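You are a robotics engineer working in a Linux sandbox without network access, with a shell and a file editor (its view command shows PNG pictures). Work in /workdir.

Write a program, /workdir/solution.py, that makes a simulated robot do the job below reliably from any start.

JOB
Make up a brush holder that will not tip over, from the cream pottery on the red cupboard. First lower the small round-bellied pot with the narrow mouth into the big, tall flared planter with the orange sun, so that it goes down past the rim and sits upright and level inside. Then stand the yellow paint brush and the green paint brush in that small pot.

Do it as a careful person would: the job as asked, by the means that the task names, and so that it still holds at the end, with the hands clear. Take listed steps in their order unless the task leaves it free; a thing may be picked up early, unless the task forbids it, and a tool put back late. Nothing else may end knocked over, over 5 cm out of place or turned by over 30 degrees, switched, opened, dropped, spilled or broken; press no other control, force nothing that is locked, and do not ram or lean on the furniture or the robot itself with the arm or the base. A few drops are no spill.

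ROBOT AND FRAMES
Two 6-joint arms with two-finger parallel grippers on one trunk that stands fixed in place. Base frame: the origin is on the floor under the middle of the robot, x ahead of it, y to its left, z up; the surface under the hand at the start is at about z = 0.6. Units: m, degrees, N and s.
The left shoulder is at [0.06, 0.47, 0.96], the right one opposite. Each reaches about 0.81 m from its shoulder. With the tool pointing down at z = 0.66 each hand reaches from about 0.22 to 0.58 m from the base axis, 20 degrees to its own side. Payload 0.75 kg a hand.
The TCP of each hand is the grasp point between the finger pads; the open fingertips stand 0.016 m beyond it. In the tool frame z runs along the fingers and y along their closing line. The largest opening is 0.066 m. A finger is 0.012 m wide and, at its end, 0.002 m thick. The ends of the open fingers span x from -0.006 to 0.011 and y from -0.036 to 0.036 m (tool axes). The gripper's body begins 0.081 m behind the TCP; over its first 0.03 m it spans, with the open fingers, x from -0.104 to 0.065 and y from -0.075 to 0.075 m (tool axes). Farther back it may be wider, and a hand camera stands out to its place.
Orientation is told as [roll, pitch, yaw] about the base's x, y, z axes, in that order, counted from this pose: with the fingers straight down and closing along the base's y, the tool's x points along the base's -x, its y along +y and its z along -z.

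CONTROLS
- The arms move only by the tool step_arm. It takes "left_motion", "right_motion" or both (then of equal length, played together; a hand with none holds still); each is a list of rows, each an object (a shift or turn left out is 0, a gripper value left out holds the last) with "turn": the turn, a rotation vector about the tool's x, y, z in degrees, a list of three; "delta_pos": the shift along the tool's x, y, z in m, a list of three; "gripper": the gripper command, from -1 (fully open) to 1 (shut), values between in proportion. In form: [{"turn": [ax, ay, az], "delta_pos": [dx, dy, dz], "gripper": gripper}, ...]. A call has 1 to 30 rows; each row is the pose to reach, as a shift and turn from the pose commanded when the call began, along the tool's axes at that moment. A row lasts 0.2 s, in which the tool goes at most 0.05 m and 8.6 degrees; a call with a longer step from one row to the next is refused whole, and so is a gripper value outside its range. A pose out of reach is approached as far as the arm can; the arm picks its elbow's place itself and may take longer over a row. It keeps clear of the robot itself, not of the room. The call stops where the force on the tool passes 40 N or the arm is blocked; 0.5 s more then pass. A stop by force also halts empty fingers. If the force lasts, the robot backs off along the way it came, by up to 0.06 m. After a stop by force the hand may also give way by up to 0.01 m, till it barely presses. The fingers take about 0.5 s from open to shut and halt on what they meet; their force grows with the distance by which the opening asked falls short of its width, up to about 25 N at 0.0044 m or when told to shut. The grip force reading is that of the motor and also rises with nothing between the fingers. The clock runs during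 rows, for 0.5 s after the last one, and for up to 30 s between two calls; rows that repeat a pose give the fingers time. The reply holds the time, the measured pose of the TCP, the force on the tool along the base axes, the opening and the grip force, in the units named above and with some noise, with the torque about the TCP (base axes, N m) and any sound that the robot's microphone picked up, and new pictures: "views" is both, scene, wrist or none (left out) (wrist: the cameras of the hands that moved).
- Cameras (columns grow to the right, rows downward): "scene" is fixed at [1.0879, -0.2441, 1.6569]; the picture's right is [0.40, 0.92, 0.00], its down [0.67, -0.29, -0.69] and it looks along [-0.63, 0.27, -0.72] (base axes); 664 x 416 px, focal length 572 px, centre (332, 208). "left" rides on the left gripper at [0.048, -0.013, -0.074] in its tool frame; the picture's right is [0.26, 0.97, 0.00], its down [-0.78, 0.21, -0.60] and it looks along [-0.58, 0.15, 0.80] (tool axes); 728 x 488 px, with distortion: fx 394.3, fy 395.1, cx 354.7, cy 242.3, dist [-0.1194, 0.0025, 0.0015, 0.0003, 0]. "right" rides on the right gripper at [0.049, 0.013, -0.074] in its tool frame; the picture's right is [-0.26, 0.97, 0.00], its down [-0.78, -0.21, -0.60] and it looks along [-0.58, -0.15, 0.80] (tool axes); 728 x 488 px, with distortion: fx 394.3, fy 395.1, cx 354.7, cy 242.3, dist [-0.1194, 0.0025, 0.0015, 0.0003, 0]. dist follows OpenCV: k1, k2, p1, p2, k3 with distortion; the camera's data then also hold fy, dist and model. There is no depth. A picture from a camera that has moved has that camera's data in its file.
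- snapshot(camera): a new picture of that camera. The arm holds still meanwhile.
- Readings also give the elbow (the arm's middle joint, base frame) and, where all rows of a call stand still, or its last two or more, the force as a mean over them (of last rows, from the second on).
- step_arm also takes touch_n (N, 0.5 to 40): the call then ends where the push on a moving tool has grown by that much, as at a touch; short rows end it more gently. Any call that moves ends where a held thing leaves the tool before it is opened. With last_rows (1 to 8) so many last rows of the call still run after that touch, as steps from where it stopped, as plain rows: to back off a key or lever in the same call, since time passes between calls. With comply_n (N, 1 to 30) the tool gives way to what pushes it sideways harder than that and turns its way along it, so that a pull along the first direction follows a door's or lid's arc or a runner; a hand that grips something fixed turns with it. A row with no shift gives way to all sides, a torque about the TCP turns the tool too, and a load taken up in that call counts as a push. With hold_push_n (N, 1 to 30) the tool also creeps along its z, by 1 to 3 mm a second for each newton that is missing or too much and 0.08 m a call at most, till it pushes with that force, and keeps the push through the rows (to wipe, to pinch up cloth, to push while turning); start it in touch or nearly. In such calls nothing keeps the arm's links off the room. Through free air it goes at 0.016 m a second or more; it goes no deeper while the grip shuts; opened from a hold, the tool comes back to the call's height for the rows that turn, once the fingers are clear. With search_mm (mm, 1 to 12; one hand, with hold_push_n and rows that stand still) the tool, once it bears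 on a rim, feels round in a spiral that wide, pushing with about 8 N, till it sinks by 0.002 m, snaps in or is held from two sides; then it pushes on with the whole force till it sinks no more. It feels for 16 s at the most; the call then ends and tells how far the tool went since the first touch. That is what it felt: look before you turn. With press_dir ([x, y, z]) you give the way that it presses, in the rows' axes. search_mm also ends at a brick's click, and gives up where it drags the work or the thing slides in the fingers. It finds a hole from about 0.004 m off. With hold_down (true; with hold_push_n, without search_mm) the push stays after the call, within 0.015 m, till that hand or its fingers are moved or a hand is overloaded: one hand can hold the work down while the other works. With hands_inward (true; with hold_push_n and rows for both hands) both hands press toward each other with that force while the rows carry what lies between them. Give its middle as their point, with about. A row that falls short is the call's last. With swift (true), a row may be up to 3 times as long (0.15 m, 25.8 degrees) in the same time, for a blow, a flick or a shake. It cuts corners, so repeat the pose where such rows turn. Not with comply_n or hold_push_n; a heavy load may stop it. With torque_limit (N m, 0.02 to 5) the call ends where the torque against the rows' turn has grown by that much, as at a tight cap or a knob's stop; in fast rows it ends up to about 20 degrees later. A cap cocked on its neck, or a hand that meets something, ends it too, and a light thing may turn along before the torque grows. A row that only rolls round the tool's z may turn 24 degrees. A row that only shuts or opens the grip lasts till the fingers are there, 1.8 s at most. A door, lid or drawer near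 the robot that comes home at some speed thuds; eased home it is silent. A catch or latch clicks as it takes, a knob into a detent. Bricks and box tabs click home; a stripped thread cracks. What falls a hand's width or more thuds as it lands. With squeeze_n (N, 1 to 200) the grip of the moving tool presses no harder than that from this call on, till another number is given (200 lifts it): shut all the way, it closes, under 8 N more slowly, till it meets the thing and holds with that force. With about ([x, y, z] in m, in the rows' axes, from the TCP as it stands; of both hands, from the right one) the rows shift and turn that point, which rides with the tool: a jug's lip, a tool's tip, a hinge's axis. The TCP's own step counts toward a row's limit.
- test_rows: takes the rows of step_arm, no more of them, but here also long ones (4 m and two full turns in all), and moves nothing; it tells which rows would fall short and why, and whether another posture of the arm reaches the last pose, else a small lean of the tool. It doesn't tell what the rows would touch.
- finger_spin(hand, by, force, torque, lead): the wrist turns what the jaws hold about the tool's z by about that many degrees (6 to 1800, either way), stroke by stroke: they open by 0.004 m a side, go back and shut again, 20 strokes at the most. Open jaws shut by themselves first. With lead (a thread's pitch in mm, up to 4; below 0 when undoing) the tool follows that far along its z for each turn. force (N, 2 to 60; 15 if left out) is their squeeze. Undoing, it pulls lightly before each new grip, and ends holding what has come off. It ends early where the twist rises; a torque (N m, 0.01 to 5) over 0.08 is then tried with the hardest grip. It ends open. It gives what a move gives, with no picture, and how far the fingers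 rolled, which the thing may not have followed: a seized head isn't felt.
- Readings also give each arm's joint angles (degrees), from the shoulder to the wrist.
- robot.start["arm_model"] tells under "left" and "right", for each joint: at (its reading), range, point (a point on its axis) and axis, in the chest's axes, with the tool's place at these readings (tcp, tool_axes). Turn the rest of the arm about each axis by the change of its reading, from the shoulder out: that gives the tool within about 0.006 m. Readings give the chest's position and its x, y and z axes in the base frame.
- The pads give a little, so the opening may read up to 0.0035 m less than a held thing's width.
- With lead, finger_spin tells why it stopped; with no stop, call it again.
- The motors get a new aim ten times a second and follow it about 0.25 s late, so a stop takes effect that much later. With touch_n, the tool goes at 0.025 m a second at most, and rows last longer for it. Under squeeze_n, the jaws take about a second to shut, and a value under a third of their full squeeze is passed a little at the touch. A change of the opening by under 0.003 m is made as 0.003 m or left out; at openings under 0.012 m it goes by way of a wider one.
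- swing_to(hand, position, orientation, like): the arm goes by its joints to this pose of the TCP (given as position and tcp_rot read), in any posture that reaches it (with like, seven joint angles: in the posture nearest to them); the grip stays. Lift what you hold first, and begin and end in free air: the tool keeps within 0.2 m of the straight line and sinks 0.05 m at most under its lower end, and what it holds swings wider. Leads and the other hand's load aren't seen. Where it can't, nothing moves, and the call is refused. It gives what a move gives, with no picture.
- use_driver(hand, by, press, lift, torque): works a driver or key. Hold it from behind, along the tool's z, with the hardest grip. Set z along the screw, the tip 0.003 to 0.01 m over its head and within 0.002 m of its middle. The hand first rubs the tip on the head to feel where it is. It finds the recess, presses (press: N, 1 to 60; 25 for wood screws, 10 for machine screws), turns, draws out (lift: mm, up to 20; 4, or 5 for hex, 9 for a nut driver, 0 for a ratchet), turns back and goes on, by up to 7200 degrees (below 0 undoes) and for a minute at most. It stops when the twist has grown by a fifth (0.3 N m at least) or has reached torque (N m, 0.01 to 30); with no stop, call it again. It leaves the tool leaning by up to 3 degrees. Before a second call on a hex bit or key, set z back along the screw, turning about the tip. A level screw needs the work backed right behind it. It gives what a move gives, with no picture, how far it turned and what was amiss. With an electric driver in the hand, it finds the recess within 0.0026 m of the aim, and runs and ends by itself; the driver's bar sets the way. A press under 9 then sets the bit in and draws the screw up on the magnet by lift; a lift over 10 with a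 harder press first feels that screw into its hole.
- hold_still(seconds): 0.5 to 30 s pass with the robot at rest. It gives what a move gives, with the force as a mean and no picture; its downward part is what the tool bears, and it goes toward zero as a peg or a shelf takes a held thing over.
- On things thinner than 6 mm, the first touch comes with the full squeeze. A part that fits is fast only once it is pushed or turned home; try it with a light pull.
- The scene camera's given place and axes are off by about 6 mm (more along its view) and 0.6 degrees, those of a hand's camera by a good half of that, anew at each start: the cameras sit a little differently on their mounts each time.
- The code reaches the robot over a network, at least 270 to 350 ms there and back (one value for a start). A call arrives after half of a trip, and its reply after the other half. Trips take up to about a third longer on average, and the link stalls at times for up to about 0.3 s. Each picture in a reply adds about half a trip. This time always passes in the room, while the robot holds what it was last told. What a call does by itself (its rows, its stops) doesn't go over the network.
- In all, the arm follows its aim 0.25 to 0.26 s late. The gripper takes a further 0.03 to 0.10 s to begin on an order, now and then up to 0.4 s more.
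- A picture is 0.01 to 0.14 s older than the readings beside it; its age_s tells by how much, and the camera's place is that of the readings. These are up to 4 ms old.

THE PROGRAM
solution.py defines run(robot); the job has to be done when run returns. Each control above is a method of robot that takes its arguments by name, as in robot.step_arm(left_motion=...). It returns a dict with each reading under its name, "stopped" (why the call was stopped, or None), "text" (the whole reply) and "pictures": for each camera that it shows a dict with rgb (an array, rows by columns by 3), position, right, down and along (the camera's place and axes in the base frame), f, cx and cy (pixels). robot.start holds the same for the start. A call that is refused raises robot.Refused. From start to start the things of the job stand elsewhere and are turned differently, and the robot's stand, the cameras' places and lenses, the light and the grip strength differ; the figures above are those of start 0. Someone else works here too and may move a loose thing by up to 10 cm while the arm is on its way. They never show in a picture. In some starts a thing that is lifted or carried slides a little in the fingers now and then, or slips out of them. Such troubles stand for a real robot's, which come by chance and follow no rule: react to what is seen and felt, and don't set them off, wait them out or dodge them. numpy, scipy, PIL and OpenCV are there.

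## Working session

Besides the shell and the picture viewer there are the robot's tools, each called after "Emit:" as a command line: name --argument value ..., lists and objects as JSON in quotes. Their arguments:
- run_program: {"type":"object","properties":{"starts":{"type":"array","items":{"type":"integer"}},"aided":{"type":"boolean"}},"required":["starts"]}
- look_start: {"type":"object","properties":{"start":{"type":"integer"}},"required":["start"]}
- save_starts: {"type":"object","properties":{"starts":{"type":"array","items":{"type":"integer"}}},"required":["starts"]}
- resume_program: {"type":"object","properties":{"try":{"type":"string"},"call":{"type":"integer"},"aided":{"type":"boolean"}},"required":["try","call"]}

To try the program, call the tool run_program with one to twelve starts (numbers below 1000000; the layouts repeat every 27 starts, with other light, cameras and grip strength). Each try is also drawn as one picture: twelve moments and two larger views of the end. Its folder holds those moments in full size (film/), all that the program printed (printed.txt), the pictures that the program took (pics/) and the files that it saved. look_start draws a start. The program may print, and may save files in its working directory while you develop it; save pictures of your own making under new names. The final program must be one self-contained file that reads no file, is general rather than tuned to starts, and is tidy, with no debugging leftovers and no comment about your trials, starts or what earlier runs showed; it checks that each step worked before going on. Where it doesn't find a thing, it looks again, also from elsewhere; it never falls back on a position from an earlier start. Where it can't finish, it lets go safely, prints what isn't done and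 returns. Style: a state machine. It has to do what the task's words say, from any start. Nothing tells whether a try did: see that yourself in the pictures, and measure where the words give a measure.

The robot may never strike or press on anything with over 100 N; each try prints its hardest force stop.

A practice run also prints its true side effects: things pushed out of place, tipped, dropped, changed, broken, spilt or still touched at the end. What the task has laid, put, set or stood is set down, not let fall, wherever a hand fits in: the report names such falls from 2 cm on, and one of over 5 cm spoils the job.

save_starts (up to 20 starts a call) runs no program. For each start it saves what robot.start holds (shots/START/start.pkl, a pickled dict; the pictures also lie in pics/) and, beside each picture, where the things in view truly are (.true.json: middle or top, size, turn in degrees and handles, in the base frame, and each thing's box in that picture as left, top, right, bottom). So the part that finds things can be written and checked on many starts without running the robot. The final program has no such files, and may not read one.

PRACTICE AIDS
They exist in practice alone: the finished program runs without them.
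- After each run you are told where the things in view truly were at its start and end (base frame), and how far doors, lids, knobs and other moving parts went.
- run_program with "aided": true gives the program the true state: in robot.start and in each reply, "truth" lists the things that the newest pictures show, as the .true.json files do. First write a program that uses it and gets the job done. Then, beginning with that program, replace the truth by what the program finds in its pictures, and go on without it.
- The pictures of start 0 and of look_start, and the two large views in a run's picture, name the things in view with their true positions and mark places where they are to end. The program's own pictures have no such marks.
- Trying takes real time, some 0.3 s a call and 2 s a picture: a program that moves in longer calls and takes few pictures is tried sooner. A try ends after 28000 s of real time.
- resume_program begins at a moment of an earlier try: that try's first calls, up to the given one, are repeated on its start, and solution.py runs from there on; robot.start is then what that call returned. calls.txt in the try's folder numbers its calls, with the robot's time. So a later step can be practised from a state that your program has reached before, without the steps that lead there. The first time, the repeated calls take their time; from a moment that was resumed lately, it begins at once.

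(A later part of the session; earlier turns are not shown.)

```bash
cd /workdir && cat src/f_space.py && cat src/z_dev.py && cat build.sh lib.py
```

```text
# ---------------------------------------------------------------- free space and paths

Q_LOW = np.array([-150, -90, -62, -150, 14, -168]) * DEG
Q_HIGH = np.array([150, 69, 78, 150, 118, 168]) * DEG
Q_STOP = np.array([179, 69.8, 90, 179, 127, 179]) * DEG
REACH = np.array([0.5, 0.5, 0.4, 0.2, 0.25, 0.12])   # about how far the hand goes for a radian of each joint
TIP_SPHERES, FINGER_SPHERES = 4, 16
CLUTTER = 0.015                    # height of flat things, such as keys, that may lie on the top


def hand_spheres(hand, width):
    """Spheres that fill the gripper in the tool's frame: fingertips first, then fingers, then the rest."""
    finger = [(0.003, 0.002, 0.012, 0.005), (0.002, 0.004, 0.002, 0.007),
              (0.006, 0.008, -0.012, 0.008), (-0.006, 0.008, -0.012, 0.008),
              (0.013, 0.010, -0.028, 0.010), (-0.013, 0.010, -0.028, 0.010),
              (0.018, 0.011, -0.046, 0.012), (-0.018, 0.011, -0.046, 0.012),
              (0.012, 0.016, -0.068, 0.016), (-0.012, 0.016, -0.068, 0.016)]
    rows = [(x, side * (width / 2 + y), z, r) for x, y, z, r in finger for side in (1, -1)]
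    rows += [(x, y, -0.093, 0.016) for x in (-0.015, 0.015) for y in (-0.061, -0.03, 0, 0.03, 0.061)]
    rows += [(-0.083, 0, -0.108, 0.031), (-0.045, 0, -0.115, 0.02),
             (0.053, -0.013 if hand == "left" else 0.013, -0.081, 0.014),
             (0, 0, -0.125, 0.035), (0, 0, -0.16, 0.04), (0, 0, -0.2, 0.042)]
    rows = np.array(rows)
    return rows[:, :3], rows[:, 3]


def arm_spheres(hand, q, width):
    elbow, wrist, tool = forward(hand, q)
    centres, radii = hand_spheres(hand, width)
    f, g = np.linspace(0, 0.83, 6)[:, None], np.array([0.5, 0.75])[:, None]
    fore = elbow[..., None, :] * (1 - f) + wrist[..., None, :] * f
    upper = SHOULDER[hand] * (1 - g) + elbow[..., None, :] * g
    return (np.concatenate([tool.apply(centres), fore, upper], -2),
            np.r_[radii, 0.05, 0.045, 0.04, 0.035, 0.035, 0.04, 0.05, 0.05])


def corner_gap(a, b):
    """Distance from a solid quadrant, given the distances beyond its two faces."""
    return np.hypot(np.maximum(a, 0), np.maximum(b, 0)) + np.minimum(np.maximum(a, b), 0)


class Space:
    """What one arm must keep clear of, as the world is estimated now."""

    def __init__(self, world, hand, without=None, other_arm=True):
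        self.world, self.hand = world, hand
        self.things = [(t, world.where(t).inv()) for t in world.things.values()
                       if t.known and t.hand is None and t is not without]
        self.offsets = world.x[world.at[hand, "joints"]]
        self.other = None
        if other_arm:
            other = other_hand(hand)
            centres, radii = arm_spheres(other, world.joints(other), world.readings[other].width)
            keep = np.r_[0:FINGER_SPHERES:3, FINGER_SPHERES:len(radii)]
            self.other = centres[keep], radii[keep] + 0.015

    def slack(self, q):
        """How far joint vectors are from the nearest limit; NaN counts as beyond it."""
        motor = np.nan_to_num(q - self.offsets, nan=9)
        return np.minimum(motor - Q_LOW, Q_HIGH - motor)

    def clearance(self, q, width, load=None, touch=()):
        """Least gap for each joint vector. The fingers may meet what is in `touch`; `load` is (thing, pose)."""
        points, radii = arm_spheres(self.hand, q, width)
        links = np.arange(len(radii) - 8, len(radii))
        if load:
            centres, sizes = load[0].spheres()
            points = np.concatenate([points, (tool_at(self.hand, q) @ load[1]).apply(centres)], -2)
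            radii = np.r_[radii, sizes]
        x, y, z = np.moveaxis(points, -1, 0)
        gap = z - TOP
        gap[..., FINGER_SPHERES:links[-1]] -= CLUTTER
        if "top" in touch:
            gap[..., :TIP_SPHERES] = 1
        beam = corner_gap(x - BEAM_FRONT, np.maximum(BEAM_Z[0] - z, z - BEAM_Z[1]))
        gap = np.minimum(gap, np.maximum(beam, np.abs(y) - BEAM_SIDE))
        tower = corner_gap(np.hypot(x - SHOULDER["left"][0], np.abs(y) - SHOULDER["left"][1]) - 0.09, z - 1.0)
        tower[..., links] = 1
        gap = np.minimum(gap, np.minimum(tower, self.world.beyond_lost(points)))
        if self.world.back:
            depth = self.world.back[1] - points @ self.world.back[0] - 0.015
            gap = np.minimum(gap, np.minimum(corner_gap(depth, SHELF_Z[0] - z), depth + WALL_GAP))
        for thing, into in self.things:
            apart = thing.gap(points @ into.R.T + into.p)
            if thing in touch:
                apart[..., :FINGER_SPHERES] = 1
            gap = np.minimum(gap, apart)
        if self.other:
            centres, sizes = self.other
            squares = (points ** 2).sum(-1)[..., None] - 2 * points @ centres.T + (centres ** 2).sum(-1)
            gap = np.minimum(gap, (np.sqrt(np.maximum(squares, 0)) - sizes).min(-1))
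        return (gap - radii).min(-1)

    def cost(self, stages, least=0.002):
        """Cost of passing through stages (poses, width, load, touch) of one shape; inf where it cannot be done."""
        shape = stages[0][0].shape
        index, total, first = np.arange(int(np.prod(shape))), 0, None
        joints = []
        for poses, *_ in stages:
            q = inverse(self.hand, Pose(poses.p.reshape(-1, 3)[index], poses.R.reshape(-1, 3, 3)[index]))
            slack = self.slack(q)
            first = q if first is None else first
            keep = (slack.min(-1) > 0) & (np.abs(q - first).max(-1) < 50 * DEG)
            total = np.maximum(total, (ramp(slack, np.array([8, 6, 14, 40, 16, 20]) * DEG, 0) ** 2).sum(-1))[keep]
            index, first, joints = index[keep], first[keep], [j[keep] for j in joints + [q]]
        tight = np.ones(len(index))
        for q, (_, *rest) in zip(joints, stages):
            live = np.flatnonzero(tight > least)
            for part in np.array_split(live, len(live) // 3000 + 1):
                tight[part] = np.minimum(tight[part], self.clearance(q[part], *rest))
        costs = np.full(int(np.prod(shape)), np.inf)
        costs[index] = np.where(tight > least, total + 3 * ramp(tight, 0.022, 0) ** 2, np.inf)
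        return costs.reshape(shape)

    def hazard(self, q, load):
        """How much harm it would do to lose the load at these joint vectors: high up, near an edge, over pottery."""
        thing, pose = load[0], tool_at(self.hand, q) @ load[1]
        middle = pose.p + pose.axis * thing.height / 2
        harm = ((middle[..., 2] - TOP) / 0.12) ** 2 + 5 * ramp(self.world.inset(middle), 0.1, 0)
        for other, into in self.things:
            if isinstance(other, Vessel) and other.on_top:
                harm += 2 * ramp(length((middle @ into.R.T + into.p)[..., :2]) - other.radius, 0.06, 0)
        return harm + (15 * (1 - pose.axis[..., 2]) if isinstance(thing, Vessel) else 0)

    def waypoints(self, start, goal, spread):
        """Random joint vectors near the way between two others, drawn both by the joints and by the tool's pose."""
        random, count = self.world.random, 300
        shares = np.clip(random.uniform(-0.3, 1.3, (3, count, 1)), 0, 1)
        noise = spread * random.uniform(0.1, 1, (count, 1)) * random.standard_normal((count, 6))
        detour = (noise * [18, 18, 18, 10, 18, 10] - [0, 7 * spread, 0, 0, 0, 0]) * DEG
        by_joints = start + shares[0] * (goal - start) + detour
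        a, b = tool_at(self.hand, start), tool_at(self.hand, goal)
        places = a.p + (b.p - a.p) * np.concatenate([shares[0], shares[0], shares[1]], 1) + 0.07 * noise[:, :3]
        by_tool = inverse(self.hand, Pose(places, a.toward(b, (shares[0] + shares[2])[:, 0] / 2).R))
        return random.permutation(np.vstack([by_joints, by_tool]))

    def burrow(self, ends, free):
        """Grows free steps from both ends till they meet, for narrow passages; returns the way, or None."""
        trees = [[end[None]] for end in ends]
        for turn in range(50):
            aims = self.waypoints(*ends, 1.2)
            aims, ways = aims[self.slack(aims).min(1) > 0][:50], {}
            for side in (turn % 2, 1 - turn % 2):
                tips = np.array([way[-1] for way in trees[side]])
                nearest = length((aims[:, None] - tips) * REACH).argmin(1)
                steps = aims - tips[nearest]
                shares = np.minimum(np.arange(1, 21) * 0.012 / (np.abs(steps) @ REACH + 1e-9)[:, None], 1)
                lines = tips[nearest, None] + shares[..., None] * steps[:, None]
                last = np.cumprod(free(lines.reshape(-1, 6)).reshape(shares.shape), 1).sum(1) - 1
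                grown = {i: np.vstack([trees[side][nearest[i]], lines[i, last[i]]]) for i in np.flatnonzero(last > 0)}
                met = next((i for i in grown if ways and shares[i, last[i]] == 1), None)
                if met is not None:
                    way = np.vstack([grown[met][:-1], ways[met][::-1]])
                    return way[::-1] if side else way
                trees[side] += grown.values()
                ways = dict(enumerate(grown.values()))
                aims = np.array([way[-1] for way in ways.values()]).reshape(-1, 6)
        return None

    def path(self, start, goal, width, load=None):
        """Joint vectors that lead from start to goal through free air, or None."""
        ends = np.array([start, goal])
        tips, gaps = tool_at(self.hand, ends).p, self.clearance(ends, width, load)

        def free(q):
            away = length(tool_at(self.hand, q).p[:, None] - tips)
            return self.clearance(q, width, load) > np.minimum((gaps - 0.003 + 0.2 * away).min(1), 0.025)

        def passable(a, b):
            steps = int(np.abs((b - a) * REACH).sum() / 0.012) + 2
            return free(np.linspace(a, b, steps)).all()

        def best_route(nodes):
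            nodes = nodes[self.slack(nodes).min(1) > 0]
            nodes = np.vstack([ends, nodes[free(nodes)][:160]])
            costs = length((nodes[:, None] - nodes) * REACH)
            if load:
                harm = self.hazard(nodes, load)
                costs *= 0.3 + (harm[:, None] + harm + 4 * self.hazard((nodes[:, None] + nodes) / 2, load)) / 6
            route = lazy_route(costs + 0.06, lambda i, j: passable(nodes[i], nodes[j]))
            return None if route is None else nodes[route[1:]]

        if not load and passable(start, goal):
            return ends[1:]
        for spread in (0.5, 1, 1.6):
            route = best_route(self.waypoints(start, goal, spread))
            if route is not None:
                break
        else:
            way = self.burrow(ends, free)
            route = None if way is None else best_route(way[1:-1])
        for spread in (5 * DEG, 2.5 * DEG):
            if load and route is not None and len(route) > 1:
                near = np.tile(route[:-1], (80, 1))
                near[len(route) - 1:] += spread * self.world.random.standard_normal(near[len(route) - 1:].shape)
                better = best_route(near)
                route = route if better is None else better
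        return route


def lazy_route(costs, passable):
    """The cheapest route from node 0 to node 1, or None; only edges that it would use are tested."""
    checked = set()
    for _ in range(300):
        before = dijkstra(costs, indices=1, return_predecessors=True)[1]
        if before[0] < 0:
            break
        route = [0]
        while route[-1] != 1:
            route.append(before[route[-1]])
        blocked = next((edge for edge in zip(route, route[1:]) if edge not in checked and not passable(*edge)), None)
        if blocked is None:
            return route
        checked.update(zip(route, route[1:route.index(blocked[1])]))
        costs[blocked] = costs[blocked[::-1]] = 0
    return None


# ================= dev only
import pickle as _pk, time as _tm, traceback as _tb
np.set_printoptions(suppress=True, linewidth=200, precision=1)
_LOG, _N, _STATES = [], [0], []
_TR = open("trace.txt", "w")
def _t(*a):
    print(*a, file=_TR, flush=True)
class _Rec:
    def __init__(s, r): s.r = r; s.Refused = r.Refused; s.start = r.start; _LOG.append(("start", {}, r.start))
    def __getattr__(s, n):
        def f(**k):
            o = getattr(s.r, n)(**k); _LOG.append((n, k, o)); return o
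        return f
def _overlay(world, view, rgb):
    im = (255 * (rgb[:, :, ::-1] / 255.) ** .75).astype('u1').copy()
    things = [t for t in world.things.values() if t.known]
    if view.camera != 'scene': things.append(world.fingers[view.camera])
    for thing, f, u, ok, scale, J in world.gather(view, things, world.x):
        for p, o in zip(u, ok):
            if o: cv2.circle(im, (int(round(p[0] * 8)), int(round(p[1] * 8))), 8 if len(u) > 2 else 20, (255, 255, 0) if thing.name in ('pot', 'yellow') else (255, 0, 255) if thing.name == 'green' else (0, 255, 0), -1 if len(u) > 2 else 1, cv2.LINE_AA, 3)
    return im
def _pose(w, t):
    if not t.known: return t.name[:3] + "?"
    P = w.where(t); c = P.p if is_pottery(t) else P.p + .09 * P.axis
    s = t.name[:3] + ("*" if t.hand else "@" if t.inside else "") + str(np.round(1e3 * c).astype(int).tolist()).replace(" ", "")
    tilt = np.degrees(np.arccos(np.clip(P.axis[2], -1, 1)))
    return s + ("t%.0f" % tilt if is_pottery(t) and 30 > tilt > .5 else "t%.0fy%.0f" % (tilt, np.degrees(bearing(P.axis))) if tilt >= 30 else "" if is_pottery(t) else "t%.0fy%.0f" % (tilt, np.degrees(np.arctan2(P.axis[1], P.axis[0]))))
_vi = View.__init__
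def _vinit(s, camera, picture, readings): _vi(s, camera, picture, readings); s.rgb = picture["rgb"]
View.__init__ = _vinit
_ob = observe
def observe(world, view, *a, **k):
    _STATES.append(dict(call=len(_LOG) - 1, camera=view.camera, x=world.x.copy(), P=world.P.astype("f8"), readings={h: (r.q, r.pose.p, r.pose.R, r.width, r.angles) for h, r in world.readings.items()}, mounts={h: (m.p, m.R) for h, m in world.mounts.items()}, back=world.back, bare=world.bare.copy(),
        things={n: (t.pose.p, t.pose.R, t.hand, t.inside and t.inside.name) for n, t in world.things.items() if t.known}))
    _ob(world, view, *a, **k); m = view.matched; n = _N[0]; _N[0] += 1
    im = _overlay(world, view, view.rgb); cv2.putText(im, f"{n} c{len(_LOG) - 1}", (5, 25), 0, .7, (0, 255, 255), 2)
    cv2.imwrite(f"v{n:03d}.jpg", im)
    _t(f"  v{n} {view.camera[0]}", *[_pose(world, t) for t in world.things.values() if t.name not in ("bowl", "cup")], *[f"{k[:3]}{a}/{b}" for k, (a, b) in m.items() if k not in ("bowl", "cup")])
    return m
_lb = locate_brush
def locate_brush(world, views, brush, vessel):
    r = _lb(world, views, brush, vessel)
    _t("   locate", _pose(world, brush), brush.inside and brush.inside.name, r, np.array([100 * brush_scores(world, v, brush, world.where(brush)[None])[0] for v in views]).astype(int) if brush.known else "")
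    return r
_fs = follow_swivel
def follow_swivel(world, views, brush):
    a = world.local(brush); t0 = _tm.process_time(); _fs(world, views, brush); b = world.local(brush)
    if length(a.p - b.p) > 1e-6: _t("   SWIVEL %.0f -> %.0f" % tuple(np.degrees(np.arctan2(-x.axis[2], abs(x.axis[0]))) for x in (a, b)), "cpu %.2f" % (_tm.process_time() - t0))
def _truth():
    o = next((o for _, _, o in _LOG[::-1] if o.get("pictures")), {})
    tr = o.get("truth") or []
    tr = tr.get("things", []) if isinstance(tr, dict) else tr
    out = []
    for t in tr:
        n = {"sun pinch pot": "pot", "sun planter": "pla", "paint brush": "br"}.get(t.get("name"))
        if n and "centre" in t: out.append(n + str(np.round(1e3 * np.array(t["centre"])).astype(int).tolist()).replace(" ", "") + "t%.0fy%.0f" % (t.get("tilt", 0), t.get("yaw", 0)))
    if out: _t("     TRUE", *sorted(set(out)))
_ti = Job.take_in
def _take_in(s, pictures):
    r = _ti(s, pictures); _truth(); return r
Job.take_in = _take_in
INJECT = {}   #INJ
_RNG = []
_se = Arm.send
def _send(s, commands, width=None, **o):
    th = next((t for t in s.world.things.values() if t.hand == s.hand), None)
    if not _RNG: _RNG.append(np.random.default_rng(int(abs(s.world.readings["left"].q.sum()) * 1e6)))
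    if th is None or _STATE[0] != "carry" or len(commands) < 9 or INJECT.get(th.name, 0) <= 0: return _se(s, commands, width, **o)
    INJECT[th.name] -= 1
    k = int(len(commands) * _RNG[0].uniform(*INJECT.get("range", (.1, .95))))
    if "z" in INJECT:
        z = (tool_at(s.hand, np.array(commands)) @ s.world.local(th)).p[:, 2]
        if z.max() < INJECT["z"]: INJECT[th.name] += 1; return _se(s, commands, width, **o)
        k = min(int(np.argmax(z > INJECT["z"])) + int(_RNG[0].integers(0, INJECT.get("late", 3))), len(commands) - 2)
    a = max(k - 24, 0)
    if a: _se(s, commands[:a], width, **o)
    batch = np.array(commands[a:k + 4])
    steps = tool_at(s.hand, s.command).inv() @ tool_at(s.hand, batch)
    rows = [{"delta_pos": p.tolist(), "turn": turn.tolist()} for p, turn in zip(steps.p, rotvec(steps.R) / DEG)]
    rows[k - a]["gripper"] = 0.5
    r = s.robot.step_arm(**{s.hand + "_motion": rows}); s.note(r); s.command = batch[-1]
    if r["stopped"]: s.resync()
    P = s.world.where(th); _t("  INJECTED", th.name, k, "of", len(commands), 1e3 * (P.p + P.axis * th.height / 2), "t%.0f" % np.degrees(tilt(P)))
    _se(s, [s.command] * 2, 0)
    raise Setback("injected drop of " + th.name)
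Arm.send = _send
_STATE = [None]
_fo = Arm.follow
def _follow(s, legs, *a, **k):
    try: _fo(s, legs, *a, **k)
    finally:
        g = tool_at(s.hand, np.array(legs[-1][-1])); o = _LOG[-1][2]
        _t(f"    c{len(_LOG) - 1} {s.hand[0]} legs{len(legs)} err", 1e3 * (s.tool.p - g.p), "%.1fdeg" % np.degrees(length(rotvec(s.tool.R @ g.R.T))), "q", np.round(np.degrees(s.world.readings[s.hand].q)).astype(int), "F", np.array(o.get(s.hand + "_contact_force", 0)), "w%.1f" % (1e3 * s.width), o.get("stopped") or "")
Arm.follow = _follow
def _wrap(name):
    f = getattr(Job, name)
    def g(s, *a, **k):
        _STATE[0] = name
        _t(name, "" if s.wanted is None else s.wanted.name, "t=%.0f" % next((o["clock"] for _, _, o in _LOG[::-1] if "clock" in o), 0), "w", *["%.1f" % (1e3 * x.width) for x in s.arms.values()])
        try: r = f(s, *a, **k)
        except Setback as e: _t("SETBACK", e); raise
        except Exception: _t("CRASH", _tb.format_exc()); print("CRASH", _tb.format_exc()[-400:]); raise
        if name == "lift" and INJECT.get("move", 0) > 0 and s.plan.relay is None:
            INJECT["move"] -= 1; d = np.random.default_rng(len(_LOG)).uniform(.03, .09) * heading(len(_LOG) * 2.3); _t("  INJECTED move", 1e3 * d)
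            for t in [s.planter] + s.world.contents(s.planter): t.pose = t.pose.shifted(d)
        if name == "inspect" and INJECT.get("stop") and s.is_done(s.pot): return s.report
        if name == "decide" and r == s.approach and s.plan.push: _t("  plan", s.plan.hand, "pot push lean%.0f" % np.degrees(np.arcsin(-s.grip_pose().axis @ heading(bearing(s.world.where(s.pot).axis)))), "cost%.1f" % s.plan.cost)
        elif name == "decide" and r == s.approach:
            p = s.plan; g = p.grip
            _t("  plan", p.hand, p.thing.name, "g%.0f" % np.degrees(np.arcsin(g.R[1, 2])) if is_pottery(p.thing) else "s%.0f p%.0f%s" % (1e3 * g.apply(np.array([[.003, 0, .013]]))[0, 2], np.degrees(np.arcsin(-g.R[2, 2])), "f" if g.R[2, 0] < 0 else ""), "spin%.0f" % np.degrees(p.spin), "cost%.1f" % p.cost, None if p.relay is None else 1e3 * p.relay.p)
        return r
    setattr(Job, name, g)
for _n in ("survey decide look_again search examine push approach grasp slide lift carry lower release inspect recover finish give_up").split():
    if hasattr(Job, _n): _wrap(_n)
_run = run
def run(robot):
    try: _run(_Rec(robot))
    except Exception:
        _t(_tb.format_exc()); print(_tb.format_exc()[-600:])
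    finally:
        for _, _, o in _LOG:
            for p in o.get("pictures", {}).values():
                p["rgb"] = cv2.imencode(".png", p["rgb"])[1] if p["rgb"].ndim == 3 else p["rgb"]
        _pk.dump(_LOG, open("log.pkl", "wb")); _pk.dump(_STATES, open("states.pkl", "wb"))
#!/bin/sh
# ./build.sh dev ['{"pot":3}'] | final
cd /workdir; if [ "$1" = final ]; then cat src/[a-y]_*.py > solution.py; else cat src/[a-z]_*.py > solution.py; [ -n "$2" ] && sed -i "s/^INJECT = {}   #INJ/INJECT = $2/" solution.py; fi; python3 -m py_compile solution.py && wc -l solution.py
"""dev helpers: load the sources as one module, truth, overlays"""
import glob,pickle,json,sys,time
import numpy as np,cv2
np.set_printoptions(suppress=True,linewidth=200,precision=3)
exec(compile(''.join(open(f).read() for f in sorted(glob.glob('/workdir/src/[a-y]_*.py'))),'/workdir/all.py','exec'))
open('/workdir/all.py','w').write(''.join(open(f).read() for f in sorted(glob.glob('/workdir/src/[a-y]_*.py'))))
from logm import grid as montage
NAMES={'pot':'sun pinch pot','planter':'sun planter','bowl':'sun bowl','cup':'doodled cup'}
def truth(s):
    out={};br=[]
    for s2 in [s]+list(range(s%27,208,27)):
      for c in('scene','left','right'):
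        try: th=json.load(open(f'/workdir/shots/{s2}/pics/000_{c}.true.json'))['things']
        except FileNotFoundError: continue
        for t in th:
            for n,k in NAMES.items():
                if t['name']==k and n not in out: out[n]=np.array(t.get('centre',t.get('top')))
            if t['name']=='paint brush' and not any(length(np.array(t['centre'])-b[0])<.01 for b in br): br.append((np.array(t['centre']),np.radians(t['yaw'])))
            if t['name']=='key bunch':
                n=heading(np.radians(t['yaw']+70));out['back']=(n,n@np.array(t['centre'])+.283);out['keys']=np.array(t['centre'])
    br.sort(key=lambda b:b[0]@out['back'][0] if 'back' in out else b[0][0]+b[0][1])
    for n,b in zip(('yellow','green'),br): out[n]=b
    return out
def overlay(world,view,rgb):
    im=(255*(rgb[:,:,::-1]/255.)**.75).astype('u1').copy()
    things=[t for t in world.things.values() if t.known]
    if view.camera!='scene': things.append(world.fingers[view.camera])
    for thing,f,u,ok,scale,J in world.gather(view,things,world.x):
        for p,o in zip(u,ok):
            if o: cv2.circle(im,(int(round(p[0]*8)),int(round(p[1]*8))),8 if len(u)>2 else 20,(255,255,0) if thing.name in('pot','yellow') else (255,0,255) if thing.name=='green' else (0,255,0),-1 if len(u)>2 else 1,cv2.LINE_AA,3)
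    return im
def errors(world,T):
    o={}
    for n,t in world.things.items():
        if n not in T: continue
        if not t.known: o[n]=None;continue
        P=world.where(t)
        if isinstance(t,Vessel): o[n]=np.round(1e3*(P.p-T[n])[:2]).astype(int).tolist()
        else: o[n]=np.round(np.r_[1e3*(P.p+.09*P.axis-T[n][0])[:2],(np.degrees(np.arctan2(P.axis[1],P.axis[0])-T[n][1])+180)%360-180]).astype(int).tolist()
    return o
_RUNS={}
def load_run(r):
    if r not in _RUNS:
        d=glob.glob(f'/workdir/runs/{r}')[0];_RUNS.clear();_RUNS[r]=(pickle.load(open(d+'/log.pkl','rb')),pickle.load(open(d+'/states.pkl','rb')))
    return _RUNS[r]
def state(r,n):
    """world before observe n, its view, rgb"""
    L,S=load_run(r);s=S[n];w=World();w.x,w.P,w.back,w.bare=s['x'].copy(),s['P'].copy(),s['back'],s['bare'].copy()
    w.readings={h:Reading(q,Pose(p,R),wd,a) for h,(q,p,R,wd,a) in s['readings'].items()};w.mounts={h:Pose(*m) for h,m in s['mounts'].items()}
    for k,(p,R,h,i) in s['things'].items():t=w.things[k];t.pose,t.hand,t.inside=Pose(p,R),h,i and w.things[i]
    w.back_seen=()
    return (w,)+view_of(r,n,w)
def view_of(r,n,w):
    L,S=load_run(r);s=S[n];p=dict(L[s['call']][2]['pictures'][s['camera']]);p['rgb']=cv2.imdecode(p['rgb'],1)
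    return View(s['camera'],p,{h:Reading(q,Pose(pp,R),wd,a) for h,(q,pp,R,wd,a) in s['readings'].items()}),p['rgb']
def show(w,t):
    if not t.known:return t.name[:3]+'?'
    P=w.where(t);c=P.p if is_pottery(t) else P.p+.09*P.axis
    return t.name[:3]+('*' if t.hand else '@' if t.inside else '')+str(np.round(1e3*c).astype(int).tolist()).replace(' ','')+'t%.0f'%np.degrees(tilt(P))+('' if is_pottery(t) else 'y%.0f'%np.degrees(np.arctan2(P.axis[1],P.axis[0])))
def crop(w,v,im,thing,size=.11,px=300):
    c=w.camera(v).inv().apply(w.where(thing,v).p[None]+.09*UP);u=v.pixels(c)[0];k=px/(2*size*v.f[0]/c[0,2])
    return cv2.warpAffine(im,np.array([[k,0,px/2-k*u[0]],[0,k,px/2-k*u[1]]]),(px,px),flags=cv2.INTER_CUBIC)
```

```bash
cd /workdir && cat src/d_world.py
```

```text
# ---------------------------------------------------------------- the estimate of the world

def top_points(step, z=TOP):
    """A grid over all of the level that the top can take up, as rows by columns by 3."""
    x, y = np.meshgrid(np.arange(0.05, 0.85, step), np.arange(-0.8, 0.8, step), indexing="ij")
    return np.stack([x, y, np.full_like(x, z)], -1)


CELLS = top_points(0.01)
DRIFT = np.r_[[0.0013] * 3, [0.3 * DEG] * 3]   # part of a tool's error that changes with the posture


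class World:
    """Kalman filter over the errors of the cameras and arms and over the poses of the things."""

    def __init__(self):
        self.things = make_things()
        self.fingers = {hand: Fingers(hand) for hand in HANDS}
        self.readings, self.mounts = {}, {}
        self.back = None               # the top's back edge: its normal and its distance
        self.back_seen = None          # how well a picture showed it, that picture, and two sight lines to it
        self.upset = False             # whether something may have fallen since it was last looked at
        self.lost_at = None            # where the planter stood when it was last lost from sight
        self.bare = np.zeros(CELLS.shape[:2], bool)
        self.random = np.random.default_rng(0)
        spreads = {"scene": np.r_[0.003, 0.003, 0.010, [0.4 * DEG] * 3]}
        for hand in HANDS:
            spreads[hand, "joints"] = np.array([1, 0.7, 1, 1.5, 2.5, 4]) * DEG
            spreads[hand, "mount"] = np.r_[0.0025, 0.0025, 0.005, [0.3 * DEG] * 3]
            spreads[hand, "offset"] = np.full(3, 0.002)
            spreads[hand, "drift"] = DRIFT
        for name in self.things:
            spreads[name] = np.zeros(6)
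            spreads[name, "waves"] = np.full(8 if isinstance(self.things[name], Vessel) else 0, 0.7)
        ends = np.cumsum([len(s) for s in spreads.values()])
        self.at = {key: slice(end - len(s), end) for (key, s), end in zip(spreads.items(), ends)}
        self.P = np.diag(np.concatenate(list(spreads.values())) ** 2)
        self.x = np.zeros(len(self.P))
        self.x[self.at["scene"]][2] = 0.006

    # poses for the estimate, or for a batch of states X

    def error(self, key, X=None):
        e = (self.x if X is None else X)[..., self.at[key]]
        return Pose(e[..., :3], rot(e[..., 3:]))

    def tool(self, hand, reading=None, X=None):
        """Where the tool truly is when the motors give this reading."""
        X, reading = self.x if X is None else X, reading or self.readings[hand]
        bent = tool_at(hand, reading.q + X[..., self.at[hand, "joints"]])
        pose = bent @ tool_at(hand, reading.q).inv() @ reading.pose
        drift = self.error((hand, "drift"), X)
        return Pose(pose.p + drift.p, drift.R @ pose.R) @ Pose(X[..., self.at[hand, "offset"]], np.eye(3))

    def joints(self, hand):
        return inverse(hand, self.tool(hand))

    def motor_joints(self, hand, q):
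        """What the motors have to read for the arm to stand at the true joint vectors q."""
        pose = tool_at(hand, q) @ Pose(-self.x[self.at[hand, "offset"]], np.eye(3))
        drift = self.error((hand, "drift"))
        exact = inverse(hand, Pose(pose.p - drift.p, drift.R.T @ pose.R))
        return np.where(np.abs(exact - q).max(-1, keepdims=True) < 0.3, exact, q) - self.x[self.at[hand, "joints"]]

    def camera(self, view, X=None):
        if view.camera == "scene":
            return view.given @ self.error("scene", X)
        reading = view.readings[view.camera]
        mount = self.mounts.setdefault(view.camera, reading.pose.inv() @ view.given)
        return self.tool(view.camera, reading, X) @ mount @ self.error((view.camera, "mount"), X)

    def local(self, thing, X=None):
        """A thing's pose in the frame of what carries it."""
        if thing.name not in self.at:
            return thing.pose
        e = self.error(thing.name, X)
        return Pose(thing.pose.p + e.p, e.R @ thing.pose.R)

    def where(self, thing, view=None, X=None):
        if thing.hand is None:
            return self.local(thing, X)
        return self.tool(thing.hand, view and view.readings[thing.hand], X) @ self.local(thing, X)

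    def middle(self, thing):
        pose = self.where(thing)
        return pose.p + pose.axis * thing.height / 2

    def waves(self, thing, X=None):
        return (self.x if X is None else X)[..., self.at.get((thing.name, "waves"), slice(0))]

    def is_bare(self, points):
        """Whether some picture has shown the bare top under these points."""
        i, j = (np.round((points[..., k] - CELLS[0, 0, k]) / 0.01).astype(int) for k in (0, 1))
        return self.bare[np.clip(i, 0, len(self.bare) - 1), np.clip(j, 0, self.bare.shape[1] - 1)]

    def inset(self, points):
        """How far points are inside the top's front and back edges."""
        depth = self.back[1] - points @ self.back[0]
        return np.minimum(depth, TOP_DEPTH - depth)

    def beyond_lost(self, points):
        """How far points are from all that the planter and its contents may take up while it is lost."""
        planter = self.things["planter"]
        if planter.known or self.lost_at is None:
            return 1
        offset = points - self.lost_at
        return corner_gap(length(offset[..., :2]) - planter.radius - 0.08, offset[..., 2] - Brush.LENGTH)

    def vessels(self):
        return [t for t in self.things.values() if t.known and isinstance(t, Vessel)]

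    def contents(self, vessel):
        return [t for t in self.things.values() if t.inside and vessel in (t.inside, t.inside.inside)]

    # changes of the world

    def reset(self, key, covariance):
        block = self.at[key]
        self.x[block], self.P[block], self.P[:, block] = 0, 0, 0
        self.P[block, block] = covariance

    def put(self, thing, pose, shift, turn, hand=None, inside=None, pivot=None):
        """Sets a thing's pose with fresh spreads of position and of rotation about a pivot."""
        thing.pose, thing.hand, thing.inside = pose, hand, inside
        self.reset(thing.name, 0)
        self.loosen(thing, shift, turn, pivot)

    def loosen(self, thing, shift, turn=(0, 0, 0), pivot=None):
        """Widens the spread of a pose; `shift` and `turn` are spreads by axis or rows of directions."""
        shift, turn = (np.diag(a) if np.ndim(a) == 1 else np.array(a) for a in (shift, turn))
        arm = np.zeros(3) if pivot is None else self.local(thing).p - pivot
        modes = np.block([[shift, 0 * shift], [np.cross(turn, arm), turn]])
        self.P[self.at[thing.name], self.at[thing.name]] += modes.T @ modes

    def put_on_top(self, thing, pose, spread):
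        self.forget(thing)
        middle = pose.p + pose.axis * thing.height / 2
        if isinstance(thing, Brush):
            pose = lying(middle, bearing(pose.axis))
            self.put(thing, pose, [spread, spread, 0.0003], [0, 0, 10 * spread], pivot=np.r_[middle[:2], pose.p[2]])
        elif is_tipped(pose):
            turns = [25 * spread * UP, 3 * DEG * pose.R[:, 1], 0 * UP]
            self.put(thing, pose, [spread, spread, 0.001], turns, pivot=middle)
        else:
            self.put(thing, Pose(np.r_[pose.p[:2], TOP], np.eye(3)), [spread, spread, 0], [0, 0, 0])

    def put_inside(self, thing, pose, vessel):
        """Sets the pose of the pot in the planter, or of a brush that stands in or leans on a vessel."""
        if isinstance(thing, Vessel):
            self.put(thing, pose, [0.003] * 3, np.array([4, 4, 2]) * DEG, None, vessel, pose.p + 0.04 * pose.axis)
        else:
            self.put(thing, pose, [0.004, 0.004, 0.001], np.full(3, 3 * DEG), None, vessel, pose.p + 0.08 * pose.axis)

    def allow_slide(self, thing):
        """Widens the spread of a held thing's pose by what it can slide and swivel between the pads."""
        if isinstance(thing, Vessel):
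            self.loosen(thing, [0.0025, 0.0005, 0.0025], np.array([4, 5, 2]) * DEG, np.zeros(3))
        else:
            shifts = [0.005 * self.local(thing).axis, [0, 0.0003, 0], [0, 0, 0.001]]
            self.loosen(thing, shifts, np.array([0.5, 3, 0.5]) * DEG, np.zeros(3))

    def forget(self, thing):
        thing.pose = thing.hand = thing.inside = None
        self.reset((thing.name, "waves"), np.eye(len(self.waves(thing))) / 2)

    def note_reading(self, hand, reading):
        moved = length(reading.q - self.readings[hand].q) if hand in self.readings else 0
        self.readings[hand] = reading
        self.redraw(hand, moved / 0.8)

    def redraw(self, hand, amount):
        """Lets the posture-bound part of a tool's error fade and be renewed."""
        block, keep = self.at[hand, "drift"], np.exp(-amount)
        self.x[block] *= keep
        self.P[block] *= keep
        self.P[:, block] *= keep
        self.P[block, block] += (1 - keep ** 2) * np.diag(DRIFT ** 2)

    # what a picture can show

    def hidden(self, points, eye, view=None, but=None, margin=0.003):
        """Whether the beam, the shelf or a vessel lies between the eye and points in the base frame."""
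        def level(z):
            t = (z - points[:, 2]) / (eye[2] - points[:, 2] + 1e-9)
            return points + t[:, None] * (eye - points), (t > 0) & (t < 1)

        covered = np.zeros(len(points), bool)
        for z in BEAM_Z:
            p, between = level(z)
            covered |= between & (p[:, 0] < BEAM_FRONT + margin) & (np.abs(p[:, 1]) < BEAM_SIDE)
        if self.back:
            p, between = level(SHELF_Z[1])
            covered |= between & (p @ self.back[0] > self.back[1] - 0.01)
        for vessel in self.vessels():
            if vessel is not but:
                into = self.where(vessel, view).inv()
                covered |= vessel.hides(into.apply(points), into.apply(eye[None])[0], margin)
        return covered

    def visible(self, view, thing, points, X=None):
        """Pixel positions of a thing's points, which of them are in plain view, and pixels per metre."""
        camera, points = self.camera(view, X), self.where(thing, view, X).apply(points)
        ahead = camera.inv().apply(points)
        u = view.pixels(ahead)
        ok = view.shows(u) & (ahead[:, 2] > 0.03)
        if not isinstance(thing, Fingers):
            ok &= ~self.hidden(points, camera.p, view, but=thing)
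        return u, ok, view.f[0] / np.maximum(ahead[:, 2:], 0.03)

    def evidence(self, view, thing):
        """How many of a thing's probe points show its colour, show the bare top, and could be seen."""
        seen = self.camera(view).inv() @ self.where(thing, view)
        if seen.p[2] < 0.02 and isinstance(thing, Vessel):
            return 0, 0, 0
        probes = thing.probes(view, seen, self.waves(thing))
        u, ok, _ = self.visible(view, thing, probes)
        colour = thing.colour(view, u)
        counts = colour, ramp(view.at("bare", u, 1.2), 0.8, 0.95), 1 - view.at("dark", u) * (1 - colour)
        return tuple(float(c[ok].sum()) / len(probes) for c in counts)

    # the filter's update

    def project(self, view, thing, feature, X):
        points = feature.points
        if feature.bend is not None:
            points = points + np.einsum("nik,...k->...ni", feature.bend, self.waves(thing, X))
        return view.pixels((self.camera(view, X).inv() @ self.where(thing, view, X)).apply(points))

    def gather(self, view, things, x):
        """The features that this state puts in the picture, with their pixels and Jacobians."""
        found, X = [], x + 1e-6 * np.eye(len(x))
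        for thing in things:
            seen, waves = self.camera(view, x).inv() @ self.where(thing, view, x), self.waves(thing, x)
            if seen.p[2] < 0.02 and isinstance(thing, Vessel):
                continue
            for feature in thing.features(view, seen, waves):
                points = feature.points if feature.bend is None else feature.points + feature.bend @ waves
                u, ok, scale = self.visible(view, thing, points, x)
                if isinstance(thing, Brush) and thing.hand == view.camera:      # it may run behind a finger
                    in_front = self.local(thing, x).apply(points)[:, 0] > -0.012
                    ok &= in_front | (view.at("from fingers", u) > 3 + thing.thickness(points[:, 2]) * scale[:, 0])
                if ok.any():
                    J = ((self.project(view, thing, feature, X) - u) * feature.normal).sum(-1).T / 1e-6
                    found.append((thing, feature, u, ok, scale, J))
        return found

    def align(self, view, things, root):
        """A first guess by random search, for pictures that may lie many pixels off the estimate."""
        x, modes = self.x, root.T
        for blur in (5, 3, 2):
            found = self.gather(view, things, x)
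            if not found:
                break
            X = x + self.random.standard_normal((700, len(modes))) @ modes
            score = np.zeros(len(X))
            for thing, feature, _, ok, scale, _ in found:
                at = view.across(self.project(view, thing, feature, X), feature.normal, blur)
                score += feature.rough(at, scale[:, 0] / blur)[:, ok].sum(1)
            best = X[np.argsort(-score)[:25]]
            x = best[:8].mean(0)
            modes = np.vstack([(best - x) / 6, 0.2 * root.T])
        return x

    def update(self, view, things):
        """Fits the estimate to a picture; returns how many points of each thing matched, and of how many."""
        values, vectors = np.linalg.eigh(self.P)
        root = vectors * np.sqrt(np.maximum(values, 0))
        x, spread, matched = self.x, root, {}
        doubt = [length(J[ok] @ root) for _, _, _, ok, _, J in self.gather(view, things, x)]
        if not doubt:
            return matched
        if np.percentile(np.concatenate(doubt), 70) > 4:
            x = self.align(view, things, root)
        for span in (14, 9, 6, 4, 3):
            rows = []
            for thing, feature, u, ok, scale, J in self.gather(view, things, x):
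                reach = np.minimum(3 + 3 * length(J @ root), np.clip(3 * length(J @ spread), span, 25))
                steps = np.arange(-np.ceil(reach[ok].max()) - 1, reach[ok].max() + 2, 0.5)
                normal = feature.normal[:, None]
                score = feature.respond(view.across(u[:, None] + steps[:, None] * normal, normal), scale)
                offset, good = best_step(score, steps, reach)
                good &= ok
                noise = np.hypot(0.5, (0.0002 if isinstance(thing, Fingers) else 0.0005) * scale[good, 0])
                if len(ok) == 2:
                    noise = 2.5 * noise
                rows.append((thing, ok.sum(), J[good], offset[good], noise, np.maximum(2 * noise, reach[good] / 4)))
            if not sum(len(row[3]) for row in rows):
                return matched
            J, offset, noise, soft = (np.concatenate([row[k] for row in rows]) for k in range(2, 6))
            shared = np.concatenate([np.full(len(row[3]), max(1, len(row[3]) / 10)) for row in rows])
            A, target, residual = J @ root, offset + J @ (x - self.x), offset
            for k in (2, 1, 1, 1):
                weight = 1 / (shared * noise ** 2 * (1 + (residual / (k * soft)) ** 2) ** 2)
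                information = np.eye(len(x)) + A.T @ (A * weight[:, None])
                z = np.linalg.solve(information, A.T @ (weight * target))
                residual = target - A @ z
            x, spread = self.x + root @ z, root @ np.linalg.cholesky(np.linalg.inv(information))
        self.x, self.P = x, spread @ spread.T
        fits = np.split(np.abs(residual) < 2 * noise + 0.5, np.cumsum([len(row[3]) for row in rows]))
        for (thing, count, *_), fit in zip(rows, fits):
            matched[thing.name] = matched.get(thing.name, 0) + np.array([fit.sum(), count])
        return matched


def is_tipped(pose):
    return tilt(pose) > 45 * DEG


def fallen(middle, angle, lean):
    """Poses of the pot at rest on the top, by its middle and the heading and lean of its axis."""
    R = axis_rot(2, angle) @ axis_rot(1, lean)
    return Pose(middle[..., :2] @ np.eye(2, 3) + (TOP + POT_MIDDLE) * UP - POT_MIDDLE * R[..., 2], R)


def pointing(foot, axis):
    """Poses of a brush by its handle's end and its axis; x points down as far as it can."""
    return Pose(foot, axis_rot(2, bearing(axis)) @ axis_rot(1, np.arccos(np.clip(axis[..., 2], -1, 1))))


def lying(middle, angle):
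    """Poses of a brush that lies on the top, by its middle and the heading of its bristles."""
    axis = heading(angle)
    return pointing(middle * [1, 1, 0] + (TOP + Brush.RADIUS) * UP - axis * Brush.LENGTH / 2, axis)
```

```bash
cd /workdir && ls runs | tail -12 && cat runs/058_start710/printed.txt && sed -n 50,120p runs/058_start710/calls.txt | cut -c1-200; cat probe.py | head -30
```

```text
057_start669
057_start670
057_start671
057_start672
057_start673
058_start674
058_start683
058_start687
058_start710
058_start810
058_start837
059_start710
Setback: the left arm stopped in row 5 (left hand): the held thing left the tool; the commanded pose is now the measured one
No way is seen to get the pot to its place
No way is seen to get the pot to its place
No way is seen to get the pot to its place
Not done: the small pot does not sit level in the planter; the yellow brush does not stand in the pot; the green brush does not stand in the pot
50 133.4 s step_arm
51 136.4 s step_arm
52 138.5 s step_arm
53 139.6 s step_arm
54 146.0 s step_arm
55 147.1 s step_arm
56 150.4 s step_arm
57 151.5 s swing_to
58 153.4 s step_arm
59 154.5 s step_arm
60 157.0 s step_arm
61 158.1 s step_arm
62 160.5 s step_arm
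63 161.6 s step_arm
64 167.9 s step_arm
65 173.1 s step_arm
66 174.2 s step_arm
67 180.1 s step_arm
68 180.6 s snapshot
69 187.7 s step_arm
70 188.7 s step_arm
71 195.5 s step_arm
72 195.8 s snapshot
73 204.1 s step_arm
74 205.1 s step_arm
75 212.8 s step_arm
76 213.1 s snapshot
77 219.6 s step_arm
78 220.7 s step_arm
79 226.4 s step_arm
80 226.8 s snapshot
import pickle
def run(robot):
    s = robot.start
    o = robot.step_arm(right_motion=[{"delta_pos": [0, 0, 0]}], views="both")
    pickle.dump((s, o), open("probe.pkl", "wb"))
    for k in ("right_position", "right_tcp_rot", "right_joint angles", "right_grip_width", "right_grip_force", "right_contact_force"):
        print(k, s.get(k))
    t = o.get("truth") or []
    for x in (t.get("things", []) if isinstance(t, dict) else t):
        if x["name"] in ("paint brush", "sun planter", "sun pinch pot"):
            print({k: v for k, v in x.items() if k != "box"})
```

```bash
cd /workdir && ./build.sh dev
```

```text
2643 solution.py
```

Emit:
resume_program --try "058_start710" --call 78 --aided true

```text
start 710: the program ran to its end; ended at 370 s after 45 calls; force stops 0; side effects: sun cup tipped; picture: runs/060_start710/film.png
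truly, at the start (base frame, m): sun pinch pot middle [0.473, -0.11, 0.641], turned -175.0 degrees; sun planter top [0.556, 0.073, 0.607], turned 175.0 degrees; paint brush middle [0.259, -0.198, 0.604], turned 93.0 degrees; paint brush middle [0.59, -0.205, 0.604], turned -60.0 degrees; terracotta cup middle [0.675, -0.458, 1.054], turned -98.0 degrees; card pack middle [0.712, -0.344, 1.059], turned -90.0 degrees; card holder middle [0.711, -0.344, 1.072], turned -90.0 degrees; candle holder middle [0.715, -0.225, 1.039], turned -90.0 degrees; candle middle [0.715, -0.225, 1.135], turned -90.0 degrees; envelope pack middle [0.678, 0.072, 1.024], turned -90.0 degrees; saucer middle [0.715, -0.11, 1.03], turned -98.0 degrees; cream bud vase middle [0.715, -0.11, 1.078], turned -98.0 degrees; pink bud vase middle [0.74, -0.533, 1.096], turned -98.0 degrees; sun planter middle [0.556, 0.073, 0.657], turned 175.0 degrees; key bunch middle [0.345, 0.186, 0.61], turned -70.0 degrees; sun bowl middle [0.429, -0.256, 0.636], turned -110.0 degrees
truly, at the end (base frame, m): sun pinch pot middle [0.529, 0.079, 0.662], turned -126.0 degrees; paint brush middle [0.259, -0.198, 0.604], turned 93.0 degrees; sun cup top [0.501, 0.074, 0.644], turned -126.0 degrees; paint brush middle [0.59, -0.205, 0.604], turned -60.0 degrees; key bunch middle [0.345, 0.186, 0.61], turned -70.0 degrees; terracotta cup middle [0.675, -0.458, 1.054], turned -98.0 degrees; rota sheet middle [0.333, 0.187, 0.601], its own corners [[0.299, 0.315, 0.601], [0.202, 0.188, 0.6], [0.368, 0.06, 0.605], [0.465, 0.187, 0.6]], 100% lying open
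CRASH .fitted.p for view in views]):
                          ~~~~~~~~~^^^^^^^^^^^^^^^^^^^^^^^^^^^^^^^^^^^^^^^^^^^^^^^^^^^^^^^^
  File "solution.py", line 2126, in face
    q = choose_view(self.world, hand, targets, steep, avoid)
  File "solution.py", line 1806, in choose_view
    q = inverse(hand, cameras @ world.mounts[hand].inv())
                                ~~~~~~~~~~~~^^^^^^
KeyError: 'right'

Setback: 'right'
No way is seen to get the pot to its place
No way is seen to get the pot to its place
No way is seen to get the pot to its place
No way is seen to get the pot to its place
Not done: the small pot does not sit level in the planter; the yellow brush does not stand in the pot; the green brush does not stand in the pot
```

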